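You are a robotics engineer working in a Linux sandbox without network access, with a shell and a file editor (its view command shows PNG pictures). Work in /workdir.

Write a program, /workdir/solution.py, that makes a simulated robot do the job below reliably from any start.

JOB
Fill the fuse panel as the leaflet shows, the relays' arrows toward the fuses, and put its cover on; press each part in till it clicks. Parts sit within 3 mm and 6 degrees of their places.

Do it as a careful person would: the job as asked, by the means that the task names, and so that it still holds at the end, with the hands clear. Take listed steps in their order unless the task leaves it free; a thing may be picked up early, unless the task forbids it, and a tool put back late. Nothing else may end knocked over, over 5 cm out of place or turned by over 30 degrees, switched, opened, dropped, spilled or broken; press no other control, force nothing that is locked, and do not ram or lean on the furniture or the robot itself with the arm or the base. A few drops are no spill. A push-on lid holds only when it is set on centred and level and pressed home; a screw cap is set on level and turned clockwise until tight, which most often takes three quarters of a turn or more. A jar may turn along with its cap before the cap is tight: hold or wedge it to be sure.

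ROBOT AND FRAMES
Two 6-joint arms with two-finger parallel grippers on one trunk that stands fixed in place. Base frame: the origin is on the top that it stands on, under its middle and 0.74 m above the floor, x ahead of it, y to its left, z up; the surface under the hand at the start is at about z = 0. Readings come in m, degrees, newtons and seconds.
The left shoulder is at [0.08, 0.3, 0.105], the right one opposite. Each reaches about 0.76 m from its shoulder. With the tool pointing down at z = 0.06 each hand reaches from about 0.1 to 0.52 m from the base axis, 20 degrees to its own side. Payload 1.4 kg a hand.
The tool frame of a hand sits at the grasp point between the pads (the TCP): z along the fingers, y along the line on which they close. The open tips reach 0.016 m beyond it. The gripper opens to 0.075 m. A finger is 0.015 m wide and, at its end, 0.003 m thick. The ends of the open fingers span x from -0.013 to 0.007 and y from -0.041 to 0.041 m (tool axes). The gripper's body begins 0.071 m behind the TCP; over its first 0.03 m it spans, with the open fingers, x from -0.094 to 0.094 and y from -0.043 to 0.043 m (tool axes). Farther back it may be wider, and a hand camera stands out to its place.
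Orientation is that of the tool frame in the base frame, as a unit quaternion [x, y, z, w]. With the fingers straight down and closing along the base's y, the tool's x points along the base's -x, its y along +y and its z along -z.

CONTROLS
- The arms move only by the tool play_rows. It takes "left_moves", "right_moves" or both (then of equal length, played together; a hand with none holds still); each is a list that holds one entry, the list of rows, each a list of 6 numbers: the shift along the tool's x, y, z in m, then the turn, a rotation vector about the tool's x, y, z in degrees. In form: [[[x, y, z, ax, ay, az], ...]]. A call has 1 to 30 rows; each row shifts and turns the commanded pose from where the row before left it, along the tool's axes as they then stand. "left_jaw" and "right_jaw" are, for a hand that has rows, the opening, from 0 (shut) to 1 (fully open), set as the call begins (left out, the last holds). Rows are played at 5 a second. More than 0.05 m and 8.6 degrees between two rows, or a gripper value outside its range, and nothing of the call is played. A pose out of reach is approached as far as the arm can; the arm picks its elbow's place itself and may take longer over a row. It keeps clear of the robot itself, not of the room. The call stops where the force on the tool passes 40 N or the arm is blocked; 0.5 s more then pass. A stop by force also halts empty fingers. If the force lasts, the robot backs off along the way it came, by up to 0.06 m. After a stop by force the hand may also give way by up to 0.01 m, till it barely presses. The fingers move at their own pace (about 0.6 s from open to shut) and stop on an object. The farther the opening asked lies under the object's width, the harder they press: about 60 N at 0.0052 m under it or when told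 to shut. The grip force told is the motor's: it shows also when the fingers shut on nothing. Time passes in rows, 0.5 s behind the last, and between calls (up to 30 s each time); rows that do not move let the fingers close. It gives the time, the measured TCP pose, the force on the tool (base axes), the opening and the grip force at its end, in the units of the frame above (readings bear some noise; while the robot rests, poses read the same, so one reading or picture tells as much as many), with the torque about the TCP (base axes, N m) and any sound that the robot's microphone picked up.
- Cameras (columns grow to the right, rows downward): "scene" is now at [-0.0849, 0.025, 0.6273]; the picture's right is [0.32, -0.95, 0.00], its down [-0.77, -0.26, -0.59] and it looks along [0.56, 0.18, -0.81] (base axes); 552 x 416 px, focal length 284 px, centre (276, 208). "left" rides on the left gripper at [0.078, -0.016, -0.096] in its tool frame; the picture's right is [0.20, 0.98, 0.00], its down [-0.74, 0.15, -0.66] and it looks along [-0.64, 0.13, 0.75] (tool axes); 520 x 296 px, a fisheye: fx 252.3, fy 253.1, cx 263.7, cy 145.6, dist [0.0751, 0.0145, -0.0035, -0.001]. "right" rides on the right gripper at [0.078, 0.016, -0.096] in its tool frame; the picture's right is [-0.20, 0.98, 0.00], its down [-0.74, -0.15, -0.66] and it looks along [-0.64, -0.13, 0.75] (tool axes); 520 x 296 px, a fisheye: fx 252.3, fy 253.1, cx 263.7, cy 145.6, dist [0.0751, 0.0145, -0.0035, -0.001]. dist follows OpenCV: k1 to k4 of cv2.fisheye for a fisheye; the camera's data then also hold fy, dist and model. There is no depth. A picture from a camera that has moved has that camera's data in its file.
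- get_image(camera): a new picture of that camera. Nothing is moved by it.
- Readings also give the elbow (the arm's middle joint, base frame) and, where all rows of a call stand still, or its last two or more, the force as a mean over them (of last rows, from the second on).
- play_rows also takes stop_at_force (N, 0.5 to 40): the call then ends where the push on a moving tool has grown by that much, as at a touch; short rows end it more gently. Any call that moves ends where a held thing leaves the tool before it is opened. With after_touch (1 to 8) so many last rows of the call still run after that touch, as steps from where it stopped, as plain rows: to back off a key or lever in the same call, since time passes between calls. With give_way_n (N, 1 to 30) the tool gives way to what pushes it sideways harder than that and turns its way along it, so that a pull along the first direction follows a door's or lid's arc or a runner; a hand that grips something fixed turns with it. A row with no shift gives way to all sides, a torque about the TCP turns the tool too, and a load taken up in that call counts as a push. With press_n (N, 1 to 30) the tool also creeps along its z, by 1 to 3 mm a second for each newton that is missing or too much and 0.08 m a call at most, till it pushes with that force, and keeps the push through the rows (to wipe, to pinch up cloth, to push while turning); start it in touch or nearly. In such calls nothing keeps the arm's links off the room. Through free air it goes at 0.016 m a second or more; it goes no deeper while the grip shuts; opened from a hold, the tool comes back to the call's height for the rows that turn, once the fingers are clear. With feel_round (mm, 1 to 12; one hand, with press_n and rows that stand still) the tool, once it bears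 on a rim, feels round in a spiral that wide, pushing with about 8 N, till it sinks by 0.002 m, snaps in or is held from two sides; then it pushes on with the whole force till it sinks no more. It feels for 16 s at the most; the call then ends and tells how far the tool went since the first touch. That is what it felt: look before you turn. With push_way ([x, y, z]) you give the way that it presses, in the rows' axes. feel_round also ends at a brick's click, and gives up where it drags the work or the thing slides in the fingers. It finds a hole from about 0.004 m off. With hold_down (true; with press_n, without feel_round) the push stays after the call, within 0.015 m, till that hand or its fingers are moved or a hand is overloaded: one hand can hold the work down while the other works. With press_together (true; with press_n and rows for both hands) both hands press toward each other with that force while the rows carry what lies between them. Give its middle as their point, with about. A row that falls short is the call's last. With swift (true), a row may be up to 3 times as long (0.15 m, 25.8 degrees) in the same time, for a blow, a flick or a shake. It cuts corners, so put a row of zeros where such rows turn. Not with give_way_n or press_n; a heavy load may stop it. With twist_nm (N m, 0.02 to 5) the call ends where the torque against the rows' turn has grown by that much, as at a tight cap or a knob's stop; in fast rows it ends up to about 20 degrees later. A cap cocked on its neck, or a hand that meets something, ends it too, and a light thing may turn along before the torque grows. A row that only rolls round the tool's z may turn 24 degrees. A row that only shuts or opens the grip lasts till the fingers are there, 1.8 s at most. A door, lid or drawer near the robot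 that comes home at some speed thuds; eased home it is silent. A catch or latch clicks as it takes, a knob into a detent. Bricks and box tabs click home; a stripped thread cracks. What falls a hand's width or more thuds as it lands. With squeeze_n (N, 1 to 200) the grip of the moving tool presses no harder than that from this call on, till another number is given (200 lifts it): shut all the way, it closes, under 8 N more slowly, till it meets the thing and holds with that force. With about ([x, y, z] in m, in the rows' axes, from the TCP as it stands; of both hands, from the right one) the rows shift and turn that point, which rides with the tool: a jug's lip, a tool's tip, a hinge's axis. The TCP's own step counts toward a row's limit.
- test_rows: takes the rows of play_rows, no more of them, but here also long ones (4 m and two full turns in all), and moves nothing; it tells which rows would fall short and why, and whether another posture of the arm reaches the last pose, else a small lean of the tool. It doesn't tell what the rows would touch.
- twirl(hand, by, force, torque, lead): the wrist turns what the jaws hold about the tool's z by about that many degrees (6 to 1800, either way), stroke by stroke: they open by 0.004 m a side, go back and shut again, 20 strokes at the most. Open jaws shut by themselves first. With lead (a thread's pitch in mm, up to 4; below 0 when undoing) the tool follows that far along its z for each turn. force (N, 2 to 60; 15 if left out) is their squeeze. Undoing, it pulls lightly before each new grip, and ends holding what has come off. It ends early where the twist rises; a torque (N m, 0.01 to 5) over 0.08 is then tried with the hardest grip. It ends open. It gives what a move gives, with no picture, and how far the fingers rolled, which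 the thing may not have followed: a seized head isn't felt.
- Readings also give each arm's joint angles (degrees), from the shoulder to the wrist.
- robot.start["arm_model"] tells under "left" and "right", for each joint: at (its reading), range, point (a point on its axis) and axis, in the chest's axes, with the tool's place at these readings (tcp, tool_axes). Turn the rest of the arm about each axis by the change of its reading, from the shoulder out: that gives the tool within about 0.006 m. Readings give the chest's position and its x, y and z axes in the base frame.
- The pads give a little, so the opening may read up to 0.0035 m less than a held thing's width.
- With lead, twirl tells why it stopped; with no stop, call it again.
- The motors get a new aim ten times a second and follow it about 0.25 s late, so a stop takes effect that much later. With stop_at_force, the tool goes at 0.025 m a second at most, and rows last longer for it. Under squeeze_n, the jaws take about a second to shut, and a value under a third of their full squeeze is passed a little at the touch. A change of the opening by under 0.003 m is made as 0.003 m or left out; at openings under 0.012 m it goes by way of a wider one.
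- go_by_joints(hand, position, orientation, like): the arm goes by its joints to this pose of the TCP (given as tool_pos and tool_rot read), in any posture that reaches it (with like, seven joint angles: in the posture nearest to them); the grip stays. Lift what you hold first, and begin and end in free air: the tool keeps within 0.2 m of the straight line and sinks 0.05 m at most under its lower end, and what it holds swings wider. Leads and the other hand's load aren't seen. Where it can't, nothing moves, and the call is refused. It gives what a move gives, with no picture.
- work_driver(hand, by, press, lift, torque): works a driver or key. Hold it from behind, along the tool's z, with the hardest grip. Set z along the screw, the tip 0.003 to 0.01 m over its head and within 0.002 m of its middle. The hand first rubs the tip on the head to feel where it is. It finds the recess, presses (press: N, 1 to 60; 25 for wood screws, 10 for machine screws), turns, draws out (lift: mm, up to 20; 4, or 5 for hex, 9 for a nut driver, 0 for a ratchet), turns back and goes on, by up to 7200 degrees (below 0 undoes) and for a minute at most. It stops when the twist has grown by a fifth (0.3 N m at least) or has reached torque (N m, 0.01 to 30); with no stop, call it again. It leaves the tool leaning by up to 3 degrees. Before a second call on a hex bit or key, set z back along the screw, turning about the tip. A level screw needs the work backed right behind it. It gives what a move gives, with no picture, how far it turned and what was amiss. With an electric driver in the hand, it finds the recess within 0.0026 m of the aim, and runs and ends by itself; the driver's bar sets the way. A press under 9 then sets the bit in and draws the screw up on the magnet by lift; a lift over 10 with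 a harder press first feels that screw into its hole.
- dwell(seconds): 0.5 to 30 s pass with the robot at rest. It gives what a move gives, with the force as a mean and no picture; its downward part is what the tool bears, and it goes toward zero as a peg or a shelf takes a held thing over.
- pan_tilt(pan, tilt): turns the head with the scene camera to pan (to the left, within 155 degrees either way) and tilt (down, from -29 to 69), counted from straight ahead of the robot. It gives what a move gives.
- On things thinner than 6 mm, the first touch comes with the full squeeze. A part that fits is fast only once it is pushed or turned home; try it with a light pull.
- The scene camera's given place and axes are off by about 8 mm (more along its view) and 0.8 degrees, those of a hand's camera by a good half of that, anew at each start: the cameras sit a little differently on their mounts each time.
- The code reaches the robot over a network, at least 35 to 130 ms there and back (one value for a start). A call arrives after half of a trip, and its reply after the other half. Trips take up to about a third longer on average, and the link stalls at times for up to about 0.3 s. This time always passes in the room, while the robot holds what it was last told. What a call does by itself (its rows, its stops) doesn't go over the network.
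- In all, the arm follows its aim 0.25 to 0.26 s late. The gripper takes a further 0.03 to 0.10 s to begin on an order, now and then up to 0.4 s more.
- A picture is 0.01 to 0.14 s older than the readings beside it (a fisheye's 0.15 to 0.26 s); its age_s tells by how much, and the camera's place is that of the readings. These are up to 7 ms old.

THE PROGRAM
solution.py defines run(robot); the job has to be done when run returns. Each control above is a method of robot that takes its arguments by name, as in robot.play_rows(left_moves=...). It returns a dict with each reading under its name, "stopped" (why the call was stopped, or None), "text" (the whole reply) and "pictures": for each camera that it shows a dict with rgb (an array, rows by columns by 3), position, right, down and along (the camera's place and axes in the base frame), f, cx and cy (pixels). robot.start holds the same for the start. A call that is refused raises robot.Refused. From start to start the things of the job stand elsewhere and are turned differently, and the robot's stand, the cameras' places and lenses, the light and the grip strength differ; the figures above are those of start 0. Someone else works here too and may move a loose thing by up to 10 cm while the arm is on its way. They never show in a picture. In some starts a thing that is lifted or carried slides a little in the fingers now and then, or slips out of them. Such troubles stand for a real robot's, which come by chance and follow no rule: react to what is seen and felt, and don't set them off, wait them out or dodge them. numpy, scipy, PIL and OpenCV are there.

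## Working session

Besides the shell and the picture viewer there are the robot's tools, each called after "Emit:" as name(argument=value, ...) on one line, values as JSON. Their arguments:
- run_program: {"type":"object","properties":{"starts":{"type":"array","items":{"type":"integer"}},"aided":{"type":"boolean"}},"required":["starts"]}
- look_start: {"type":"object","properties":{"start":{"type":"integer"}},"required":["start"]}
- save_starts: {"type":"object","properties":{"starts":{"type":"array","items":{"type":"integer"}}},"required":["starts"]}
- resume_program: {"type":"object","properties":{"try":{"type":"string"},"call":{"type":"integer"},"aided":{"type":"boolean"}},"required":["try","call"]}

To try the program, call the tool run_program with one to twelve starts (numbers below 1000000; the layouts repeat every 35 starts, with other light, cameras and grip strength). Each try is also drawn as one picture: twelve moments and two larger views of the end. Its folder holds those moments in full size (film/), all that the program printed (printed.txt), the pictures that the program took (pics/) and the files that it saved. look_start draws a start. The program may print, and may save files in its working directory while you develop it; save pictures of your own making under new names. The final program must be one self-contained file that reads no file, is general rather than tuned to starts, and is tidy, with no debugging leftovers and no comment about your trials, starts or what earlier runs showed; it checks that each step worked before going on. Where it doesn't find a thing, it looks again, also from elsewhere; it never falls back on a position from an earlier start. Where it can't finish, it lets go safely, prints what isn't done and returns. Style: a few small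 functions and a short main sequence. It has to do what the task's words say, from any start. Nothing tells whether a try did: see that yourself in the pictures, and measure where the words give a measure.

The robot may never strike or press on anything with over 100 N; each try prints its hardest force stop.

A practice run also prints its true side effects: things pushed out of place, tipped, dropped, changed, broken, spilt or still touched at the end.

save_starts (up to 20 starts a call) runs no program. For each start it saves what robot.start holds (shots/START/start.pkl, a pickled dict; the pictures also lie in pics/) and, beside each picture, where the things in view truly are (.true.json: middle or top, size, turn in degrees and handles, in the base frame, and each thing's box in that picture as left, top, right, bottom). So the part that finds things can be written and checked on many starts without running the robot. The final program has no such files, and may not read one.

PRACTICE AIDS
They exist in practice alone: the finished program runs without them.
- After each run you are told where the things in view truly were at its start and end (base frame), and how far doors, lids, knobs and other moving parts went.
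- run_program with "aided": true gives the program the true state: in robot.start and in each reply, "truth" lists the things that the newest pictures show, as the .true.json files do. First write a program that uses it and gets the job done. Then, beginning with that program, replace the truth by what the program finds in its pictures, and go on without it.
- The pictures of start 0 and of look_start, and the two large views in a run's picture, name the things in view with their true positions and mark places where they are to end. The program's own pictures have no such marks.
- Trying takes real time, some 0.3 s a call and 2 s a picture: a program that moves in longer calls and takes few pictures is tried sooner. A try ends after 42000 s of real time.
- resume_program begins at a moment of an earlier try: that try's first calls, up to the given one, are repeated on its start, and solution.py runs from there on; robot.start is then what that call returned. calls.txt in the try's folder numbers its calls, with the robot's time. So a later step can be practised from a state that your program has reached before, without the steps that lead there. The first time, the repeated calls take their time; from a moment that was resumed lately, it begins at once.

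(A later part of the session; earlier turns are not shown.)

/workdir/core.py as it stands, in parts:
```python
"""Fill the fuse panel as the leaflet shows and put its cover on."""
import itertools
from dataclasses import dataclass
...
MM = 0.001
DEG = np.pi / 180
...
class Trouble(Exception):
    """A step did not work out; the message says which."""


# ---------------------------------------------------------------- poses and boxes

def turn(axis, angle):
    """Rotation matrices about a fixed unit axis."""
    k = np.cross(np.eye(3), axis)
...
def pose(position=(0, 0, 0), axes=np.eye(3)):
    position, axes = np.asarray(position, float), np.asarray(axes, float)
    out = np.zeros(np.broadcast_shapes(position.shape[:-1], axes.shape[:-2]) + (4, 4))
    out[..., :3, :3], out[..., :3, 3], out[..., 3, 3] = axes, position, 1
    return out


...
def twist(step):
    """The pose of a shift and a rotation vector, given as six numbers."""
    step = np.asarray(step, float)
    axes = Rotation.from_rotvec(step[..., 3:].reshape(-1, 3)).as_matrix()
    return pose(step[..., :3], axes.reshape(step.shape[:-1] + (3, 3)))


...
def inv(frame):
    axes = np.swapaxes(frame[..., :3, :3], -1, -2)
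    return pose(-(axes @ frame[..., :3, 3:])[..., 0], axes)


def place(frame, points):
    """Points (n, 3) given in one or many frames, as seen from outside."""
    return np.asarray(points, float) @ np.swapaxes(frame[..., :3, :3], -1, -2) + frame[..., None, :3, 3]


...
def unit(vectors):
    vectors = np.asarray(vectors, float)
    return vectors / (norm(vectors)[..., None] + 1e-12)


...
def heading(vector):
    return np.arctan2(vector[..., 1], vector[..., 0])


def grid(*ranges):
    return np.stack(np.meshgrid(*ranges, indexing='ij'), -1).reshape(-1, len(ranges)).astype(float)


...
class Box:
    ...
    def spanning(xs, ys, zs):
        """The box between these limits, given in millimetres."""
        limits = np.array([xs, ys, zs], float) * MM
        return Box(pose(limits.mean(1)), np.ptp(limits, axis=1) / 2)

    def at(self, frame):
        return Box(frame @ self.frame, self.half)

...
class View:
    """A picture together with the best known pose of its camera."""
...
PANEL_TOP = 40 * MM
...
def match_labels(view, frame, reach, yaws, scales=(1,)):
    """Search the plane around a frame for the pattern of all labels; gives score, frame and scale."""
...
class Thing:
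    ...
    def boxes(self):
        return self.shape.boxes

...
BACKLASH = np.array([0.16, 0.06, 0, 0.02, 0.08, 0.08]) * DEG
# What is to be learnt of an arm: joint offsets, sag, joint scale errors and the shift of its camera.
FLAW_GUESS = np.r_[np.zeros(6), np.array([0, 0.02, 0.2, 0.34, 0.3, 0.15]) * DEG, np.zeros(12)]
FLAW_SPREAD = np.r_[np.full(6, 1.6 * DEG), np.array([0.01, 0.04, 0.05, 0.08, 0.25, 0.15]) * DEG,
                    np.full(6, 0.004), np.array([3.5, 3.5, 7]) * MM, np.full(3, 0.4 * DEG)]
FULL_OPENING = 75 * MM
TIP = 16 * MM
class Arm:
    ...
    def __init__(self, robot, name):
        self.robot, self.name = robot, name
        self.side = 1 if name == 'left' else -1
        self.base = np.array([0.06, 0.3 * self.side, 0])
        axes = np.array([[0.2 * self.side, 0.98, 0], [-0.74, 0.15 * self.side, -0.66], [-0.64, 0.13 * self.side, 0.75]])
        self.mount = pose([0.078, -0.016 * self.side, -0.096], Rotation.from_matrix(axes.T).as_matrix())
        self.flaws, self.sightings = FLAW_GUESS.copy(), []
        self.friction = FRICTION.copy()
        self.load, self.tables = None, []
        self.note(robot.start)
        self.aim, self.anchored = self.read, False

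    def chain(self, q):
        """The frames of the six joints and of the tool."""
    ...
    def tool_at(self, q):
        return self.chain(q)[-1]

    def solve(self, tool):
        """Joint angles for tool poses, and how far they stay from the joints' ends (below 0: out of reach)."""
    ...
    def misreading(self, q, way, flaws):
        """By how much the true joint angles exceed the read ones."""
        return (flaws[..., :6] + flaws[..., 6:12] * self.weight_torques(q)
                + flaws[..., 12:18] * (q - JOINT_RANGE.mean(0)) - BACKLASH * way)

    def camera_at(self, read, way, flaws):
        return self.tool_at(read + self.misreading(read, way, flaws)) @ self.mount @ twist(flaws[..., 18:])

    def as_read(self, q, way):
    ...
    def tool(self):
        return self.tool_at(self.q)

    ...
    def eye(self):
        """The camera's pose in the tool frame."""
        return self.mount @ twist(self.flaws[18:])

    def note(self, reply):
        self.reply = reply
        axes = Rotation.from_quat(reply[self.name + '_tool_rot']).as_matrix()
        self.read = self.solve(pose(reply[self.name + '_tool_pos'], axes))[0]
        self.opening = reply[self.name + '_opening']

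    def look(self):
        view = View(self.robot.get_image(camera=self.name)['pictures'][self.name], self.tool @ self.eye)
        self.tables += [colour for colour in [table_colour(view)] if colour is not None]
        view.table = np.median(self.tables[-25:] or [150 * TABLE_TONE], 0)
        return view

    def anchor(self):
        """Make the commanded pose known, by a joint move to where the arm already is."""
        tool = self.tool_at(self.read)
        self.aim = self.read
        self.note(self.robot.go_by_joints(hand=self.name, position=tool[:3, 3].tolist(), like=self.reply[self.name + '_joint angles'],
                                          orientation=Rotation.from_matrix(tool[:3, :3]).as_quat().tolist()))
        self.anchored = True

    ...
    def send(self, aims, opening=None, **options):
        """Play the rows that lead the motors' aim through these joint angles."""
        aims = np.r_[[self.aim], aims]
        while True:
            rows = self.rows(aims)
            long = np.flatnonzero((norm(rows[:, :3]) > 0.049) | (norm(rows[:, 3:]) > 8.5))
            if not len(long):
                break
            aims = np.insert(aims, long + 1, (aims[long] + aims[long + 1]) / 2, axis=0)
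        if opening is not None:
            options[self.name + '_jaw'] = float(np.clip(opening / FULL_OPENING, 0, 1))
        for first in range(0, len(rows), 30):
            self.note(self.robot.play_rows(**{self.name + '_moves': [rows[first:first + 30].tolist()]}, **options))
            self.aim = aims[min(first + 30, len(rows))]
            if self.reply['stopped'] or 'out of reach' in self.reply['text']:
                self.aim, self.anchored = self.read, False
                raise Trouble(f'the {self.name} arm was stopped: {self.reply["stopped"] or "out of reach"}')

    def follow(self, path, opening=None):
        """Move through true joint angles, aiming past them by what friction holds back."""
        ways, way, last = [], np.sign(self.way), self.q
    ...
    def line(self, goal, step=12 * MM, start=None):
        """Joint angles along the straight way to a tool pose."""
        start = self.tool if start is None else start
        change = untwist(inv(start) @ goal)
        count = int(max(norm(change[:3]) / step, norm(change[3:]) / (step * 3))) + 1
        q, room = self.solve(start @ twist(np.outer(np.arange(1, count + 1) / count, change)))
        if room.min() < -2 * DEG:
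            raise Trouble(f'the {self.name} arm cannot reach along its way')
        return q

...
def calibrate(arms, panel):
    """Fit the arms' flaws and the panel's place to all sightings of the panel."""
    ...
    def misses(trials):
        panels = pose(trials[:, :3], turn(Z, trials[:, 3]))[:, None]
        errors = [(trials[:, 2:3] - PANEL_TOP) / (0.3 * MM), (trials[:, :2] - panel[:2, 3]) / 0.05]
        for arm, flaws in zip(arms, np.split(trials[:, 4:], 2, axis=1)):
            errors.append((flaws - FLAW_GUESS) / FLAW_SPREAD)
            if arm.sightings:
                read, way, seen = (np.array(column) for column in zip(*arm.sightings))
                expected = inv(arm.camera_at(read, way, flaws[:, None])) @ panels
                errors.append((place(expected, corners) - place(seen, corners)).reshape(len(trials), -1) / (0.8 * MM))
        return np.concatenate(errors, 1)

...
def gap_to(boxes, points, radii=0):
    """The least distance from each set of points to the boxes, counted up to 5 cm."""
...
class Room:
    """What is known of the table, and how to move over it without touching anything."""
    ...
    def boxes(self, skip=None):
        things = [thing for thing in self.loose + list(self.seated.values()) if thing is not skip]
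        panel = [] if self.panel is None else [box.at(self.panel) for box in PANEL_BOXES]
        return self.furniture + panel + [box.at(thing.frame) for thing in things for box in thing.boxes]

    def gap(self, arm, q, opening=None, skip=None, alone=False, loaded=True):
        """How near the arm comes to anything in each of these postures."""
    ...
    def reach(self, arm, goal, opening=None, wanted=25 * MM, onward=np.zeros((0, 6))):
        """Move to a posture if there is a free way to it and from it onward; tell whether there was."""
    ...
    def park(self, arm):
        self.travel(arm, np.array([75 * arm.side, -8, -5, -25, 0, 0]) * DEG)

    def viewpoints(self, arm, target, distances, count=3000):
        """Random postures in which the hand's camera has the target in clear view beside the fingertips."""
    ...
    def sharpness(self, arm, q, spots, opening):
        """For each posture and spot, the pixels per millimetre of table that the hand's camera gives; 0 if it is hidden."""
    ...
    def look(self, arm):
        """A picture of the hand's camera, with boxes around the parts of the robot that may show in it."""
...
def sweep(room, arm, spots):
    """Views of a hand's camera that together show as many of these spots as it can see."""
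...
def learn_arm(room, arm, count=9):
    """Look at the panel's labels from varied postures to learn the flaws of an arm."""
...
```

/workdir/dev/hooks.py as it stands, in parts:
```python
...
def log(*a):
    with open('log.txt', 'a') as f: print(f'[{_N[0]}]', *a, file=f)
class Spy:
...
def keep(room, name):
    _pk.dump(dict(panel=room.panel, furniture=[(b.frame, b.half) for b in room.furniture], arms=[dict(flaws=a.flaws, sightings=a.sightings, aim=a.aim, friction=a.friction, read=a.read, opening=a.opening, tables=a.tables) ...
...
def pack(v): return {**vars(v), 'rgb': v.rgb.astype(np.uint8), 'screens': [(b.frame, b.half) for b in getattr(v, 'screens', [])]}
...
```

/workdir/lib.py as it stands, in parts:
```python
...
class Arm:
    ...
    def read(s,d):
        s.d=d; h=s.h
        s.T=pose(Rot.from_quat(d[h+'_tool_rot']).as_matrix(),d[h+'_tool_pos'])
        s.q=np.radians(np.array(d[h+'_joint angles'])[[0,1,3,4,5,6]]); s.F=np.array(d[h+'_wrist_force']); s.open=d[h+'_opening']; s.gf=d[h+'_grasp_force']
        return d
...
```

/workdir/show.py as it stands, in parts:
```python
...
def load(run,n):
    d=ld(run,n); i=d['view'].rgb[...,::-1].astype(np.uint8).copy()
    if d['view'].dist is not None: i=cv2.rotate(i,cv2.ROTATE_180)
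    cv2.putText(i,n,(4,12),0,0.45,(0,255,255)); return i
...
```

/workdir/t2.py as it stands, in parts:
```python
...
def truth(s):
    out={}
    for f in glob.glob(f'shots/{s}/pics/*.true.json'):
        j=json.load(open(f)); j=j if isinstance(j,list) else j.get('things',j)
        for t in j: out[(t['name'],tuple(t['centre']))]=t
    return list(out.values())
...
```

```bash
cd /workdir && cat src/50_room.py build.py dev/hooks.py dev/common.py dev/e1.py sv.py
```

```text
# ---------------------------------------------------------------- keeping clear

# Sections of a finger in millimetres: z, then its span along x and its thickness.
FINGER = np.array([[-71, -90, 8, 20], [-55, -60, 10, 26], [-40, -45, 10, 22], [-20, -32, 8, 13],
                   [-10, -25, 7.5, 8.5], [0, -18, 7, 6], [16, -6, 6, 3]])
FINGER_LEVELS = (16, 12, 8, 4, 0, -5, -10, -20, -30, -40, -50, -60, -71)
HAND_BOXES = [Box.spanning((-94, 8), (-43, 43), (-87, -71)), Box.spanning((0, 96), (-30, 30), (-118, -84))]
POLE = [Box.spanning((-75, 10), (-40, 40), (0, 700)), Box.spanning((-85, 25), (-55, 55), (0, 40))]
PANEL_BOXES = [Box.spanning((-86, 86), (-111, 111), (-40, 3)), Box.spanning((-12, 12), (-132, 132), (-40, -33))]
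BASE_BOXES = [Box.spanning((-50, 50), (-50, 50), (0, 160)), Box.spanning((-45, 45), (-105, 105), (0, 8))]


def finger_section(z):
    return [np.interp(z, FINGER[:, 0], FINGER[:, i]) for i in (1, 2, 3)]


def hand_points(opening):
    """Points on the fingers, the gripper's body and the camera, in the tool frame."""
    points = []
    for z in FINGER_LEVELS:
        low, high, thick = finger_section(z)
        xs = np.linspace(low, high, int((high - low) / (6 if z > -12 else 16)) + 2)
        inner = opening / MM / 2
        points.append(grid(xs, (-inner - thick, -inner, inner, inner + thick), [z]) * MM)
    shell = grid((-1, -0.5, 0, 0.5, 1), (-1, 0, 1), (-1, 1))
    return np.concatenate(points + [place(box.frame, shell * box.half) for box in HAND_BOXES])


def hand_boxes(opening):
    boxes = list(HAND_BOXES)
    for near, far in zip(FINGER_LEVELS, FINGER_LEVELS[1:]):
        low, high, thick = finger_section((near + far) / 2)
        boxes += [Box.spanning((low, high), side * (opening / MM / 2 + np.array([0, thick])), (far, near)) for side in (-1, 1)]
    return boxes


# Balls that cover the links: the joint that carries them, their place and their radius.
ARM_BALLS = ([(0, (0, 0, 35), 48), (0, (10, 0, 100), 55)] + [(1, (0, 0, z), 45) for z in (60, 110, 160, 210, 264)]
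             + [(2, (x, 0, 60), 38) for x in (20, 70, 120, 170, 210)] + [(3, (0, 0, 0), 45), (4, (0, 0, 0), 45)]
             + [(5, (0, 0, -35), 36), (5, (0, 0, -65), 36)])
BALL_RADII = np.array([radius for _, _, radius in ARM_BALLS]) * MM


def arm_balls(frames):
    return np.concatenate([place(frames[joint], [np.array(spot) * MM]) for joint, spot, _ in ARM_BALLS], -2)


def gap_to(boxes, points, radii=0):
    """The least distance from each set of points to the boxes, counted up to 5 cm."""
    gaps = np.full(points.shape[:-2], 0.05)
    middle = points.mean(-2)
    extent = (norm(points - middle[..., None, :]) + radii).max(-1)
    for box in boxes:
        near = box.distance(middle) - extent < gaps
        gaps[near] = np.minimum(gaps[near], (box.distance(points[near]) - radii).min(-1))
    return gaps


def ball_gap(points, radii, balls, ball_radii):
    return ((norm(points[..., :, None, :] - balls[..., None, :, :]) - ball_radii).min(-1) - radii).min(-1)


class Room:
    """What is known of the table, and how to move over it without touching anything."""

    def __init__(self, robot):
        self.robot = robot
        self.arms = [Arm(robot, 'left'), Arm(robot, 'right')]
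        self.panel = None
        self.furniture = list(POLE)
        self.loose, self.seated = [], {}
        self.random = np.random.default_rng(0)

    def other(self, arm):
        return self.arms[arm is self.arms[0]]

    def boxes(self, skip=None):
        things = [thing for thing in self.loose + list(self.seated.values()) if thing is not skip]
        panel = [] if self.panel is None else [box.at(self.panel) for box in PANEL_BOXES]
        return self.furniture + panel + [box.at(thing.frame) for thing in things for box in thing.boxes]

    def gap(self, arm, q, opening=None, skip=None, alone=False, loaded=True):
        """How near the arm comes to anything in each of these postures."""
        frames = arm.chain(q)
        shape = hand_points(arm.opening if opening is None else opening)
        if arm.load and loaded:
            shape = np.concatenate([shape] + [box.at(arm.load.frame).corners() for box in arm.load.boxes])
        hand, balls, boxes = place(frames[-1], shape), arm_balls(frames), self.boxes(skip)
        gaps = [gap_to(boxes, hand), hand[..., 2].min(-1), gap_to(boxes, balls[:, 3:], BALL_RADII[3:]),
                (balls[:, 3:, 2] - BALL_RADII[3:]).min(-1), ball_gap(hand[:, ::5], 0.01, balls[:, :7], BALL_RADII[:7])]
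        if not alone:
            other = self.other(arm)
            theirs = arm_balls(other.chain(other.q))
            gaps += [ball_gap(balls, BALL_RADII, theirs, BALL_RADII), ball_gap(hand[:, ::5], 0, theirs, BALL_RADII),
                     gap_to([box.at(other.tool) for box in hand_boxes(other.opening)], hand)]
        return np.min(gaps, 0)

    def routes(self, arm, goal, wanted):
        """Lists of postures that lead to the goal with room to spare, the shortest first."""
        start = arm.q
        ends = np.array([start, goal])
        end_gaps, end_spots = self.gap(arm, ends), arm.tool_at(ends)[:, :3, 3]

        def free(a, b):
            path = glide(a, b, 2.5 * DEG)
            away = norm(arm.tool_at(path)[:, None, :3, 3] - end_spots)
            return (self.gap(arm, path) >= np.minimum(wanted, (end_gaps - 2 * MM + 0.2 * away).min(-1))).all()

        if free(start, goal):
            yield [start, goal]
        for spread in (8, 20, 45):
            shares = self.random.uniform(-0.1, 1.1, (150, 1)).clip(0, 1)
            vias = start + shares * (goal - start) + (self.random.normal(0, 1, (150, 6)) - [0, 1, 0.5, 0, 0, 0]) * spread * DEG
            again, room = arm.solve(arm.tool_at(vias))
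            vias = vias[(room > 0) & (norm(again - vias) < 1e-3)]
            vias = sorted(vias[self.gap(arm, vias) > wanted], key=lambda q: norm(q - start) + norm(q - goal))[:25]
            firsts = []
            for via in vias:
                if free(start, via):
                    if free(via, goal):
                        yield [start, via, goal]
                        break
                    firsts.append(via)
            lasts = [via for via in vias if free(via, goal)]
            yield from itertools.islice(([start, a, b, goal] for a in firsts[:5] for b in lasts[:5] if free(a, b)), 1)

    def reach(self, arm, goal, opening=None, wanted=25 * MM, onward=np.zeros((0, 6))):
        """Move to a posture if there is a free way to it and from it onward; tell whether there was."""
        if not arm.anchored:
            arm.anchor()
        for stops in itertools.islice(self.routes(arm, goal, wanted), 3):
            path = np.concatenate([glide(a, b) for a, b in zip(stops, stops[1:])])
            if arm.allowed(np.r_[path, onward]):
                arm.follow(path, opening)
                return True
        return False

    def travel(self, arm, goal, opening=None):
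        if not self.reach(arm, goal, opening) and not self.reach(arm, goal, opening, 10 * MM):
            raise Trouble(f'no free way for the {arm.name} arm')

    def park(self, arm):
        self.travel(arm, np.array([75 * arm.side, -8, -5, -25, 0, 0]) * DEG)

    def viewpoints(self, arm, target, distances, count=3000):
        """Random postures in which the hand's camera has the target in clear view beside the fingertips."""
        toward = unit(self.random.normal(0, 0.55, (count, 3)) * [1, 1, 0] - Z)
        across = unit(np.cross(toward, self.random.normal(0, 1, (count, 3))))
        rays = pose(target - toward * self.random.uniform(*distances, (count, 1)),
                    np.stack([across, np.cross(toward, across), toward], -1))
        tools = rays @ spin(X, self.random.uniform(-20, -12, count) * DEG) @ inv(arm.eye)
        q, room = arm.solve(tools)
        return q[room > 4 * DEG]

    def sharpness(self, arm, q, spots, opening):
        """For each posture and spot, the pixels per millimetre of table that the hand's camera gives; 0 if it is hidden."""
        lens = View(self.robot.start['pictures'][arm.name], arm.eye)
        rays = lens.rays(grid(range(0, lens.rgb.shape[0], 4), range(0, lens.rgb.shape[1], 4))[:, ::-1])
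        free = np.all([np.isinf(entry(box, arm.eye[:3, 3], rays)) for box in hand_boxes(opening)], 0)
        free = cv2.erode(free.reshape(lens.rgb.shape[0] // 4, -1).astype(np.float32), np.ones((7, 7)), borderValue=0)
        eyes = arm.tool_at(q) @ arm.eye
        rays = spots - eyes[:, None, :3, 3]
        seen = sample(free, lens.project(rays @ eyes[:, :3, :3]) / 4) > 0.5
        for box in [POLE[0], PANEL_BOXES[0].at(self.panel)] + [BASE_BOXES[0].at(pose(one.base)) for one in self.arms]:
            seen &= entry(box, eyes[:, None, :3, 3], rays) > 1
        return seen * -unit(rays)[..., 2] * lens.focal[0] * MM / norm(rays)

    def look(self, arm):
        """A picture of the hand's camera, with boxes around the parts of the robot that may show in it."""
        view = arm.look()
        view.screens = list(POLE)
        for one in self.arms:
            view.screens += [box.at(one.tool) for box in hand_boxes(one.opening)] + [box.at(pose(one.base)) for box in BASE_BOXES]
            view.screens += [Box(pose(ball), np.full(3, 0.8 * radius)) for ball, radius in zip(arm_balls(one.chain(one.q)), BALL_RADII)]
        return view


def sweep(room, arm, spots):
    """Views of a hand's camera that together show as many of these spots as it can see."""
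    choices = room.viewpoints(arm, spots[room.random.integers(len(spots), size=6000)], (0.2, 0.32), 6000)[:700]
    choices = choices[room.gap(arm, choices, 0) > 0.035]
    worth, best, views = ramp(room.sharpness(arm, choices, spots, 0), 0.45, 0.95), np.zeros(len(spots)), []
    while len(choices):
        gains = np.maximum(worth - best, 0).sum(1)
        if gains.max() < 0.012 * len(spots):
            break
        pick = np.argmax(gains / (1 + 0.1 * norm(choices - arm.q)))
        if room.reach(arm, choices[pick], 0, 0.03):
            views.append(room.look(arm))
            best = np.maximum(best, worth[pick])
        worth[pick] = 0
    return views


def learn_arm(room, arm, count=9):
    """Look at the panel's labels from varied postures to learn the flaws of an arm."""
    middle = place(room.panel, [LABELS.mean(0)])[0]
    choices = room.viewpoints(arm, middle, (0.16, 0.27))[:400]
    gaps, tried = room.gap(arm, choices, 0), []
    eyes = arm.tool_at(choices) @ arm.eye
    quality = -norm(eyes[:, :3, 3] - middle) / 0.1 - 3 * unit(middle - eyes[:, :3, 3])[:, 2]
    while len(arm.sightings) < count and len(tried) < 2 * count:
        unsure = len(arm.sightings) < 3
        novelty = np.min([norm(choices - q) for q in tried], 0) if tried else 0
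        goal = choices[np.argmax(np.where(gaps > (0.045 if unsure else 0.03), quality + 2 * novelty, -9))]
        tried.append(goal)
        if room.reach(arm, goal, 0, 0.04 if unsure else 0.025):
            sight(room, arm, unsure)
    if len(arm.sightings) < 5:
        raise Trouble(f'the {arm.name} camera cannot make out the panel')


def sight(room, arm, rough=False):
    """Take a picture of the panel and learn from it. Gives the view, placed by the labels, or None."""
    view = arm.look()
    if not sight_panel(view, room.panel, rough):
        return None
    arm.sightings.append((arm.read, arm.way, inv(view.frame) @ room.panel))
    room.panel, before = calibrate(room.arms, room.panel), room.panel
    view.frame = room.panel @ inv(before) @ view.frame
    return view
import glob,sys
src=''.join(open(f).read() for f in sorted(glob.glob('/workdir/src/*.py')))
open('/workdir/core.py','w').write(src)
if len(sys.argv)>1:
    if sys.argv[1]!='final': src+='\n\n'+open('/workdir/dev/hooks.py').read()+open('/workdir/dev/common.py').read()+'\n\n'+open(f'/workdir/dev/{sys.argv[1]}.py').read()
    open('/workdir/solution.py','w').write(src)
# ======== development hooks
import pickle as _pk, time as _time, os as _os
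np.set_printoptions(precision=2, suppress=True, linewidth=170)
_LOG = []
_N = [0]
def log(*a):
    with open('log.txt', 'a') as f: print(f'[{_N[0]}]', *a, file=f)
class Spy:
    def __init__(s, r): s._r = r; s.start = r.start; s.Refused = r.Refused; s.truth = r.start.get('truth'); s.t = 0
    def __getattr__(s, n):
        f = getattr(s._r, n)
        def g(**k):
            d = f(**k); _N[0] += 1
            if d.get('truth'): s.truth = d['truth']
            s.t = d.get('time', s.t)
            odd = [l for l in d.get('text', '').split('\n') if l.strip() and not l.startswith(('time:', 'left_', 'right_', 'chest', 'head pan')) and 'joints allow' not in l]
            if n != 'get_image' and 'every row' not in d.get('text', '') and (odd or d.get('stopped')): log('TEXT', n, d.get('stopped') or '', *[__import__('re').sub(r'(\d+, )+', '', o)[:150] for o in odd])
            return d
        return g
def snap(name, arm, view=None):
    v = view or arm.look()
    _pk.dump(dict(view={**vars(v), 'rgb': v.rgb.astype(np.uint8)}, tool=arm.tool, eye=arm.eye, opening=arm.opening, q=arm.q, truth=arm.robot.truth, hand=arm.name), open(f'{name}.pkl', 'wb'))
    return v
def scene(name, robot):
    v = View(robot.get_image(camera='scene')['pictures']['scene'])
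    _pk.dump(dict(view={**vars(v), 'rgb': v.rgb.astype(np.uint8)}, truth=robot.truth), open(f'{name}.pkl', 'wb'))
    return v
def keep(room, name):
    _pk.dump(dict(panel=room.panel, furniture=[(b.frame, b.half) for b in room.furniture], arms=[dict(flaws=a.flaws, sightings=a.sightings, aim=a.aim, friction=a.friction, read=a.read, opening=a.opening, tables=a.tables) for a in room.arms]), open(f'{name}.state', 'wb')); log('kept', name)
def restore(robot, path):
    d = _pk.load(open(path, 'rb')); room = Room(robot); room.panel = d['panel']; room.furniture = [Box(*b) for b in d['furniture']]
    for a, s in zip(room.arms, d['arms']): a.flaws, a.sightings, a.aim, a.friction = s['flaws'], s['sightings'], s['aim'], s['friction']; a.anchored = True; a.tables = s.get('tables', [])
    return room
_send = Arm.send
def _logsend(a, aims, *r, **k):
    _send(a, aims, *r, **k)
    if np.abs(a.aim - a.read).max() > 3 * DEG: log('LEAN', a.name, len(aims), (a.aim - a.read) / DEG, a.read / DEG)
Arm.send = _logsend
def pack(v): return {**vars(v), 'rgb': v.rgb.astype(np.uint8), 'screens': [(b.frame, b.half) for b in getattr(v, 'screens', [])]}
def unpack(d):
    v = View.__new__(View); vars(v).update(d); v.rgb = v.rgb.astype(np.float32); v.screens = [Box(*b) for b in d.get('screens', [])]; return v
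COL = {'twenty': 'yellow', 'thirty': 'green', 'forty': 'orange', 'fifty': 'red', 'sixty': 'blue', 'grey': 'grey', 'white': 'white'}
def true_things(truth):
    out = []
    for t in truth:
        c = COL.get(t['name'].split()[0])
        if c:
            b = turn(Z, t['yaw'] * DEG) @ X; l = 0.019 if c in RELAY_ROW else 0.017
            p = np.array(t['centre']); p[2] = 0.014 if c in RELAY_ROW else 0.0045
            out.append(Thing(c, pose(p - l * b, np.array([-Z, np.cross(b, -Z), b]).T)))
    return out
def settle(a, T, tol=1.2 * MM, n=4):
    qg = a.solve(T)[0]
    for it in range(n):
        if norm(a.tool[:3, 3] - T[:3, 3]) < tol: break
        e = qg - a.q; lean = a.aim - a.read
        new = np.where(np.abs(e) < 0.15 * DEG, a.aim, np.where(np.sign(e) == np.sign(lean), a.aim + 0.8 * e, a.read + 0.6 * e + np.sign(e) * FRICTION))
        a.send([(new + a.aim) / 2, new, new])
    log('settled', it, (a.tool[:3, 3] - T[:3, 3]) * 1000)
def move(a, T, opening=None, step=12 * MM): a.follow(a.line(T, step), opening)
def st(a, tag): log(tag, a.name, 'p', a.tool[:3, 3] * 1000, 'F', a.reply[a.name + '_wrist_force'], 'open', a.opening, 'gf', a.reply[a.name + '_grasp_force'], 'lean', (a.aim - a.read) / DEG, 't', a.robot.t)
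def meeting(room, g, t, G, T):
    rots = Rotation.random(3000, random_state=1).as_matrix(); best = []
    for pos in grid((0.13, 0.17, 0.22), (-0.08, 0, 0.08), (0.07, 0.1, 0.14)):
        F = pose(pos, rots); q1, r1 = g.solve(F @ G); q2, r2 = t.solve(F @ T); q3, r3 = t.solve(F @ T @ pose([0, 0, -0.05])); q4, r4 = g.solve(F @ G @ pose([0, 0, -0.05]))
        r = np.min([r1, r2, r3, r4], 0); ok = np.flatnonzero(r > 10 * DEG)
        if not len(ok): continue
        gap = np.min([room.gap(g, q1[ok], 0.04, alone=True), room.gap(t, q2[ok], 0.04, alone=True), ball_gap(arm_balls(g.chain(q1[ok])), BALL_RADII, arm_balls(t.chain(q2[ok])), BALL_RADII)], 0)
        best += [(min(r[i], 25 * DEG) - pos[2] * 3 - pos[0], F[i]) for i in ok[gap > 0.025]]
    return max(best, key=lambda b: b[0])[1]
def run(robot):
    robot = Spy(robot); room = Room(robot); L, R = room.arms; truth = {}
    def note():
        for t in robot.truth or []: truth[t['name'], tuple(t['centre'])] = t
    note()
    for a in room.arms: room.park(a)
    robot.pan_tilt(pan=0, tilt=48); robot.dwell(seconds=0.5); v = View(robot.get_image(camera='scene')['pictures']['scene']); scenes = [pack(v)]; note()
    sc, P, _ = match_labels(v, pose([0.33, 0, PANEL_TOP]), np.array([0.16, 0.32]), np.arange(-12, 13, 2) * DEG)
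    room.panel = P; log(sc, P[:3, 3])
    room.furniture += [Box.spanning((200, 400), (-100, 350), (-42, 260)).at(P), Box.spanning((120, 450), (-450, -100), (-42, 40)).at(P)]
    views = []; close = []
    for a in room.arms:
        learn_arm(room, a); log(a.name, len(a.sightings), a.flaws[:6] / DEG, a.eye[:3, 3] * 1000, room.panel[:3, 3] * 1000, robot.t)
        if a is L: room.park(a)
    spots = place(room.panel, grid(np.arange(-0.32, 0.32, 0.025), np.arange(-0.55, 0.56, 0.025), [-0.03]))
    spots = spots[gap_to(room.boxes()[:3] + room.boxes()[4:], spots[:, None]) > 0]
    for a in (R, L):
        new = sweep(room, a, spots[spots[:, 1] * a.side > -0.01]); views += new; log('views', len(new), robot.t); note()
        for t in list(truth.values()):
            c = np.array(t['centre'])
            if ('amp' in t['name'] or 'relay' in t['name']) and abs(t['centre'][2] - (0.014 if 'relay' in t['name'] else 0.005)) > 0.0011 and c[1] * a.side > 0:
                Q = room.viewpoints(a, c, (0.13, 0.17), 6000)[:800]; Q = Q[room.gap(a, Q, 0.06) > 0.02]; Q = Q[room.sharpness(a, Q, c + grid((-0.012, 0.012), (-0.012, 0.012), [0]), 0.06).min(1) > 0.8]
                d = unit((a.tool_at(Q) @ a.eye)[:, :3, 3] - c)
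                for w in ([0, 0, 1], [1, 0, 1], [-1, 0, 1]):
                    if any(room.reach(a, q, 0.06, 0.015) for q in Q[np.argsort(-d @ unit(w))[:4]]): close.append((t, pack(room.look(a))))
        room.park(a)
    keep(room, 'cal'); _pk.dump(dict(views=[pack(v) for v in views], close=close, scenes=scenes, rough=P, panel=room.panel, truth=list(truth.values())), open('survey.pk', 'wb'))
from core import *
import pickle,glob,time
from mont import mont
np.set_printoptions(precision=1,suppress=True,linewidth=170)
def unpack(d):
    v = View.__new__(View); vars(v).update(d); v.rgb = v.rgb.astype(np.float32); v.screens = [Box(*b) for b in d.get('screens', [])]; return v
def survey(s):
    d=pickle.load(open(sorted(glob.glob(f'runs/*_start{s}/survey.pk'))[-1],'rb')); d['views']=[unpack(v) for v in d['views']]; d['scenes']=[unpack(v) for v in d['scenes']]; return d
def bgr(v): return v.rgb[...,::-1].clip(0,255).astype(np.uint8).copy()
```

```bash
cd /workdir && cat dev/e6.py dev/e7.py t12.py t2.py mont.py ov.py crop.py; ls runs | tail -30; ls shots | head -40 | tr '\n' ' '
```

```text
def screens(room): return [b.at(a.tool) for a in room.arms for b in hand_boxes(a.opening)]
def inhand(room, a, cams, spread, tag):
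    F = a.tool @ a.load.frame
    ev = [Evidence(snap(f'{tag}{c.name[0]}', c), F[:3, 3], a.load.colour, screens(room)) for c in cams]
    F2, s = refine(ev, a.load.shape, F, spread, a.tool[:3, :3]); H = inv(a.tool) @ F2
    log('inhand', tag, untwist(inv(a.load.frame) @ H) / np.repeat([MM, DEG], 3), s); a.load.frame = H
def run(robot):
    robot = Spy(robot); room = restore(robot, '/workdir/runs/008_start3/cal.state'); L, R = room.arms; room.panel = room.panel @ pose([0.002, 0, 0])
    scene('s0', robot); room.loose = true_things(robot.truth)
    for t in room.loose: t.frame = pose([-0.006, -0.005, 0.0015]) @ t.frame
    th = min(room.loose, key=lambda t: norm(t.frame[:2, 3] - [0.184, -0.088]))
    G = pose([0, 0, 0.013]) @ spin(Y, 90 * DEG) @ pose([0, 0, -0.013]); T = th.frame @ G
    room.travel(R, R.solve(pose([0, 0, 0.04]) @ T)[0], 0.045); v = snap('pre', R)
    F, s = refine([Evidence(v, th.middle, th.colour, screens(room))], FUSE, th.frame, (4, 4, 0.7, 0, 0, 5)); log('lying', untwist(inv(th.frame) @ F) / np.repeat([MM, DEG], 3), s)
    th.frame = F; T = F @ G
    move(R, pose([0, 0, 0.012]) @ T); settle(R, pose([0, 0, 0.012]) @ T); move(R, T, step=4 * MM); st(R, 'down')
    R.grip(0, 5); st(R, 'grip')
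    room.loose.remove(th); R.load = Thing(th.colour, inv(R.tool) @ th.frame); G = inv(R.load.frame)
    move(R, pose([0, 0, 0.05]) @ T); st(R, 'lift')
    TT = spin(Z, 90 * DEG) @ pose([0, 0, 0.009 - TIP])
    F = meeting(room, R, L, G, TT)
    room.travel(R, R.solve(F @ G)[0]); st(R, 'offer'); F = R.tool @ R.load.frame
    room.travel(L, L.solve(F @ TT @ pose([0, 0, -0.04]))[0], 0.025); R.note(L.reply); inhand(room, R, [R, L], (3, 2, 3, 1.5, 5, 1.5), 'h0'); F = R.tool @ R.load.frame
    move(L, F @ TT @ pose([0, 0, -0.014])); settle(L, F @ TT @ pose([0, 0, -0.014])); move(L, F @ TT, step=4 * MM); st(L, 'at')
    L.grip(0, 5); st(L, 'grip'); R.note(L.reply); st(R, 'grip'); L.load = Thing(th.colour, inv(L.tool) @ R.tool @ R.load.frame)
    R.grip(0.045, 3); st(R, 'open'); R.load = None
    move(R, R.tool @ pose([0, 0, -0.05])); L.note(R.reply); inhand(room, L, [R, L], (2, 1, 2, 1.5, 3, 1.5), 'h1'); log('H', untwist(L.load.frame @ TT) / np.repeat([MM, DEG], 3))
    room.park(R)
    S = room.panel @ pose(SOCKETS[12].mouth) @ spin(Y, 180 * DEG) @ spin(Z, -90 * DEG)
    room.travel(L, L.solve(pose([0, 0, 0.0343 + 0.02]) @ S @ inv(L.load.frame))[0]); v = sight(room, L); log('sight', v is not None)
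    keep(room, 'hover'); _pk.dump(L.load.frame, open('load.pk', 'wb'))
    inhand(room, L, [L], (2, 1, 2, 1.5, 3, 1.5), 'h2')
def run(robot):
    robot = Spy(robot); room = restore(robot, '/workdir/runs/015_start3/hover.state'); L, R = room.arms
    L.load = Thing('blue', _pk.load(open('/workdir/runs/015_start3/load.pk', 'rb')) @ pose([0, 0.0026, 0]))
    S = room.panel @ pose(SOCKETS[12].mouth) @ spin(Y, 180 * DEG) @ spin(Z, -90 * DEG); C = np.eye(4)
    T = lambda h, dx=0, dy=0: inv(C) @ pose([dx, dy, 0.0343 + h]) @ S @ inv(L.load.frame)
    def err(): return untwist(inv(S) @ C @ L.tool @ L.load.frame @ pose([0, 0, 0.0343])) / np.repeat([MM, DEG], 3)
    def vis():
        v = L.look(); f = v.frame; ok = sight_panel(v, room.panel, False); C[:] = v.frame @ inv(f); return err()[:3].round(1)
    rng = np.random.default_rng(1)
    move(L, T(0.004)); vis()
    for k in range(26):
        dx, dy = rng.uniform(-2, 2, 2) * MM
        move(L, T(0.003, dx, dy)); move(L, T(-0.004, dx, dy), step=3 * MM); a = vis()
        way = (L.tool[:3, :3].T @ -Z).tolist()
        L.note(robot.play_rows(left_moves=[[[0] * 6] * 8], press_n=3, push_way=way)); b = vis(); c = ''; t = robot.t
        if b[2] < 8.5:
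            L.note(robot.play_rows(left_moves=[[[0] * 6] * 5], press_n=5, feel_round=(3, 6)[k % 2], push_way=way)); c = (vis(), (3, 6)[k % 2], round(robot.t - t), 'snap' in L.reply['text'])
        log('TRY', a, b, c)
        L.anchor(); move(L, pose([0, 0, 0.004 + err()[2] * MM]) @ L.tool, step=4 * MM)
    snap('p1', L)
from t11 import *
def XS(bp=0,br=0,l=0,ax=0):
    x=np.zeros(42); x[:3]=np.array(bp)*MM; x[3:5]=br*DEG; x[12:].reshape(5,6)[:,:3]=l*MM; x[12:].reshape(5,6)[:,3:]=ax*DEG; return x
FS=FLAW_SPREAD.copy(); FS[:6]=np.array([0.7,0.7,0.7,2.2,1.7,2.5])*DEG
for s in O:
    *r,b=solve(s,XS(12),FS=FS); z=b[3:].reshape(2,-1); st=pickle.load(open(f'shots/{s}/start.pkl','rb')); o=[]
    for k,n in enumerate(('left','right')):
        a=Arm(type('R',(),dict(start=st)),n); f=FLAW_GUESS+z[k,:24]*FS; x=np.zeros(42); x[:3]=z[k,24:]*0.012
        e=(a.chain(a.read)[2][:3,3]-st[n+'_elbow'])*1000
        T=cam(a,a.read,0,f,x)@inv(a.mount@twist(f[18:])); o+=[n[0],'base',x[:3]*1000,'tcp err',(T[:3,3]-st[n+'_tool_pos'])*1000,'elbow',e]
    print(s,np.round(r[1:],1),*o)
from core import *
import pickle,json,glob
P=pickle.load(open('panels.pkl','rb'))
def truth(s):
    out={}
    for f in glob.glob(f'shots/{s}/pics/*.true.json'):
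        j=json.load(open(f)); j=j if isinstance(j,list) else j.get('things',j)
        for t in j: out[(t['name'],tuple(t['centre']))]=t
    return list(out.values())
if __name__=='__main__':
  print(truth(0)[0])
  for s in range(35):
    T=truth(s); l=[t for t in T if 'leaflet' in t['name']]; c=[t for t in T if 'cover' in t['name']]
    print(s,np.round(P[s][1:3],2),len(T),[(t['centre'],t['yaw'],t['size']) for t in l],[(t['centre'][:2],t['yaw']) for t in c])
import sys, cv2, numpy as np
def mont(files, out, cols=2, s=1.0):
    ims=[cv2.imread(f) if isinstance(f,str) else f for f in files]
    ims=[cv2.resize(i,None,fx=s,fy=s,interpolation=cv2.INTER_CUBIC) for i in ims]
    h=max(i.shape[0] for i in ims); w=max(i.shape[1] for i in ims)
    rows=(len(ims)+cols-1)//cols
    M=np.zeros((rows*h,cols*w,3),np.uint8)
    for k,i in enumerate(ims):
        M[k//cols*h:k//cols*h+i.shape[0],k%cols*w:k%cols*w+i.shape[1]]=i
    cv2.imwrite(out,M)
if __name__=='__main__':
    mont(sys.argv[4:],sys.argv[1],int(sys.argv[2]),float(sys.argv[3]))
from show import *
from core import *
def draw(v,boxes,centre,half=45,s=4,gamma=0.7,cols=None,lines=()):
    c=v.pixels(np.asarray(centre,float)); x0,y0=c-half
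    M=np.array([[s,0,-x0*s],[0,s,-y0*s]],float)
    im=cv2.warpAffine(((np.clip(v.rgb,0,255)/255)**gamma*255).astype(np.uint8)[...,::-1].copy(),M,(2*half*s,2*half*s),flags=cv2.INTER_CUBIC)
    for n,b in enumerate(boxes):
        P=(v.pixels(b.corners())-[x0,y0])*s
        for i in range(8):
            for k in (1,2,4):
                if not i&k: cv2.line(im,tuple((P[i]*16).astype(int)),tuple((P[i|k]*16).astype(int)),(cols[n] if cols else (0,255,255)),1,cv2.LINE_AA,4)
    return cv2.rotate(im,cv2.ROTATE_180) if v.dist is not None else im
import sys
from show import *
ims=[]
for n in sys.argv[4:]:
    i=load(sys.argv[1],n)[110:296,150:370].copy(); cv2.putText(i,n,(4,12),0,0.4,(0,255,255)); ims.append(i)
mont(ims,'/workdir/v/a.png',int(sys.argv[2]),float(sys.argv[3]))
005_start3
006_start3
007_start3
007_start32
008_start3
009_start3
010_start3
011_start3
012_start3
013_start3
014_start3
015_start3
016_start3
017_start3
018_start3
019_start3
020_start3
021_start12
021_start6
022_start12
022_start14
022_start16
022_start17
022_start19
022_start20
022_start25
022_start27
022_start31
022_start6
022_start7
0 1 10 11 12 13 14 15 16 17 18 19 2 20 21 22 23 24 25 26 27 28 29 3 30 31 32 33 34 35 36 37 38 39 4 5 6 7 8 9 
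```

View /workdir/start0/pics/000_scene.png

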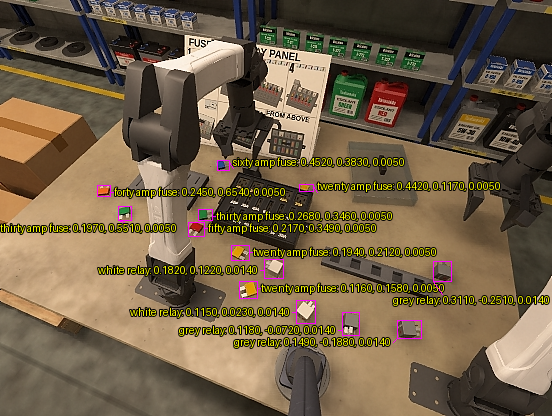

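```bash
cd /workdir && python3 - <<'E'
import re
p='src/40_arm.py'; s=open(p).read()
s=s.replace('''# What is to be learnt of an arm: joint offsets, sag, joint scale errors and the shift of its camera.
FLAW_GUESS = np.r_[np.zeros(6), np.array([0, 0.02, 0.2, 0.34, 0.3, 0.15]) * DEG, np.zeros(12)]
FLAW_SPREAD = np.r_[np.full(6, 1.6 * DEG), np.array([0.01, 0.04, 0.05, 0.08, 0.25, 0.15]) * DEG,
                    np.full(6, 0.004), np.array([3.5, 3.5, 7]) * MM, np.full(3, 0.4 * DEG)]
''','''# What is to be learnt of an arm: joint offsets, sag, joint scale errors, and the shifts of its camera and its base.
FLAW_GUESS = np.r_[np.zeros(6), np.array([0, 0.02, 0.18, 0.34, 0.3, 0.15]) * DEG, np.repeat([0, -0.003], 3), np.zeros(9)]
FLAW_SPREAD = np.r_[np.array([0.7, 0.7, 0.7, 2.2, 1.7, 2.5, 0.01, 0.04, 0.05, 0.08, 0.25, 0.15]) * DEG, np.full(6, 0.004),
                    np.array([3.5, 3.5, 7]) * MM, np.full(3, 0.4 * DEG), np.array([12, 8, 6]) * MM]
HOME_SAG = np.array([3, 0, -3.5]) * MM
''')
s=s.replace('''        self.base = np.array([0.06, 0.3 * self.side, 0])
''','')
s=s.replace('''        self.aim, self.anchored = self.read, False

    def chain''','''        self.home, self.aim, self.anchored = self.read, self.read, False

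    @property
    def base(self):
        return np.array([0.06, 0.3 * self.side, 0]) + self.flaws[24:]

    def chain''')
s=s.replace('''    def camera_at(self, read, way, flaws):
        return self.tool_at(read + self.misreading(read, way, flaws)) @ self.mount @ twist(flaws[..., 18:])
''','''    def tool_with(self, flaws, read, way):
        return pose(flaws[..., 24:] - self.flaws[24:]) @ self.tool_at(read + self.misreading(read, way, flaws))
''')
s=s.replace("twist(self.flaws[18:])","twist(self.flaws[18:24])")
s=s.replace("self.solve(pose(reply[self.name + '_tool_pos'], axes))[0]","self.solve(pose(reply[self.name + '_tool_pos'] + self.flaws[24:], axes))[0]")
s=s.replace('''        tool = self.tool_at(self.read)
''','''        tool = pose(-self.flaws[24:]) @ self.tool_at(self.read)
''')
s=s.replace('''            errors.append((flaws - FLAW_GUESS) / FLAW_SPREAD)
''','''            home = arm.tool_with(flaws, arm.home, 0)[:, :3, 3] - arm.robot.start[arm.name + '_tool_pos']
            errors += [(flaws - FLAW_GUESS) / FLAW_SPREAD, (home - HOME_SAG) / (2.5 * MM)]
''')
s=s.replace('''                expected = inv(arm.camera_at(read, way, flaws[:, None])) @ panels
''','''                expected = inv(arm.tool_with(flaws[:, None], read, way) @ arm.mount @ twist(flaws[:, None, 18:24])) @ panels
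''')
s=s.replace('''            if self.reply['stopped'] or 'out of reach' in self.reply['text']:
                self.aim, self.anchored = self.read, False
                raise Trouble(f'the {self.name} arm was stopped: {self.reply["stopped"] or "out of reach"}')
''','''            if self.reply['stopped'] or 'out of reach' in self.reply['text']:
                self.aim, self.anchored = self.read, False
                if self.reply['stopped']:
                    raise Trouble(f'the {self.name} arm was stopped: {self.reply["stopped"]}')
                raise OutOfReach(f'the {self.name} arm fell short')
''')
s=s.replace("raise Trouble(f'the {self.name} arm cannot reach along its way')","raise OutOfReach(f'the {self.name} arm cannot reach along its way')")
open(p,'w').write(s)
p='src/10_geom.py'; s=open(p).read()
s=s.replace('''says which."""

''','''says which."""


class OutOfReach(Trouble):
    """An arm cannot take a posture."""

''',1)
open(p,'w').write(s)
p='src/50_room.py'; s=open(p).read()
s=s.replace('''                arm.follow(path, opening)
                return True
        return False
''','''                with contextlib.suppress(OutOfReach):
                    arm.follow(path, opening)
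                    return True
                break
        return False
''')
open(p,'w').write(s)
p='src/10_geom.py'; s=open(p).read()
s=s.replace("import itertools","import contextlib\nimport itertools")
open(p,'w').write(s)
p='dev/hooks.py'; s=open(p).read()
s=s.replace("opening=a.opening, tables=a.tables)","opening=a.opening, tables=a.tables, home=a.home)")
s=s.replace("a.anchored = True; a.tables = s.get('tables', [])","a.anchored = True; a.tables = s.get('tables', []); a.home = s['home']; a.home_spot = s['home_spot']; a.note(robot.start)")
s=s.replace("home=a.home)","home=a.home, home_spot=a.home_spot)")
open(p,'w').write(s)
p='src/40_arm.py'; s=open(p).read()
s=s.replace("[:, :3, 3] - arm.robot.start[arm.name + '_tool_pos']","[:, :3, 3] - arm.home_spot").replace("(home - HOME_SAG) / (2.5 * MM)","home / (2.5 * MM)")
s=s.replace("        self.home, self.aim, self.anchored = self.read, self.read, False\n","        self.aim, self.anchored = self.read, False\n        self.home, self.home_spot = self.read, robot.start[name + '_tool_pos'] + HOME_SAG\n")
open(p,'w').write(s)
E
cat > dev/e1.py <<'E'
def run(robot):
    robot = Spy(robot); room = Room(robot); L, R = room.arms; truth = {}
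    def note():
        for t in robot.truth or []: truth[t['name'], tuple(t['centre'])] = t
    note()
    for a in room.arms: room.park(a)
    robot.pan_tilt(pan=0, tilt=48); robot.dwell(seconds=0.5); v = View(robot.get_image(camera='scene')['pictures']['scene']); scenes = [pack(v)]; note()
    sc, P, _ = match_labels(v, pose([0.33, 0, PANEL_TOP]), np.array([0.16, 0.32]), np.arange(-12, 13, 2) * DEG)
    room.panel = P; log(sc, P[:3, 3])
    room.furniture += [Box.spanning((200, 400), (-100, 350), (-42, 260)).at(P), Box.spanning((120, 450), (-450, -100), (-42, 40)).at(P)]
    views = []; close = []
    for a in room.arms:
        learn_arm(room, a); log(a.name, len(a.sightings), a.flaws[:6] / DEG, a.eye[:3, 3] * 1000, a.flaws[24:] * 1000, room.panel[:3, 3] * 1000, heading(room.panel[:3, 0]) / DEG, robot.t)
        if a is L: room.park(a)
    spots = place(room.panel, grid(np.arange(-0.32, 0.32, 0.025), np.arange(-0.55, 0.56, 0.025), [-0.03]))
    spots = spots[gap_to(room.boxes()[:3] + room.boxes()[4:], spots[:, None]) > 0]
    for a in (R, L):
        new = sweep(room, a, spots[spots[:, 1] * a.side > -0.01]); views += new; log('views', len(new), robot.t); note()
        for t in list(truth.values()):
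            c = np.array(t['centre'])
            odd = ('amp' in t['name'] or 'relay' in t['name']) and abs(t['centre'][2] - (0.014 if 'relay' in t['name'] else 0.005)) > 0.0011
            if odd and c[1] * a.side > 0 or 'cover' in t['name'] and a is R:
                if not odd: c[2] = 0.05
                Q = room.viewpoints(a, c, (0.13, 0.19) if odd else (0.19, 0.27), 9000)[:1200]; Q = Q[room.gap(a, Q, 0.06) > 0.02]
                if not len(Q): continue
                Q = Q[room.sharpness(a, Q, c + grid((-0.012, 0.012), (-0.012, 0.012), [0]), 0.06).min(1) > 0.6]
                d = unit((a.tool_at(Q) @ a.eye)[:, :3, 3] - c)
                for w in ([0, 0, 1], [0, 1, 1], [0, -1, 1]):
                    if any(room.reach(a, q, 0.06, 0.015) for q in Q[np.argsort(-d @ unit(w))[:4]]): close.append((t, pack(room.look(a))))
        room.park(a)
    keep(room, 'cal'); _pk.dump(dict(views=[pack(v) for v in views], close=close, scenes=scenes, rough=P, panel=room.panel, truth=list(truth.values())), open('survey.pk', 'wb'))
E
python3 build.py e1 && python3 -c "
import core,pickle
st=pickle.load(open('shots/0/start.pkl','rb'))
R=type('R',(),dict(start=st)); r=core.Room(R); print(core.calibrate(r.arms,core.pose([.33,0,.04]))[:3,3], r.arms[0].flaws[24:], r.arms[0].tool[:3,3])"; du -sh runs; df -h . | tail -1
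```

```text
[0.33 0.   0.04] [ 2.77781360e-03 -1.51224166e-05  3.97610370e-04] [0.40018096 0.29350148 0.11083103]
677M	runs
/dev/vda        252G  2.4G   79G   3% /
```

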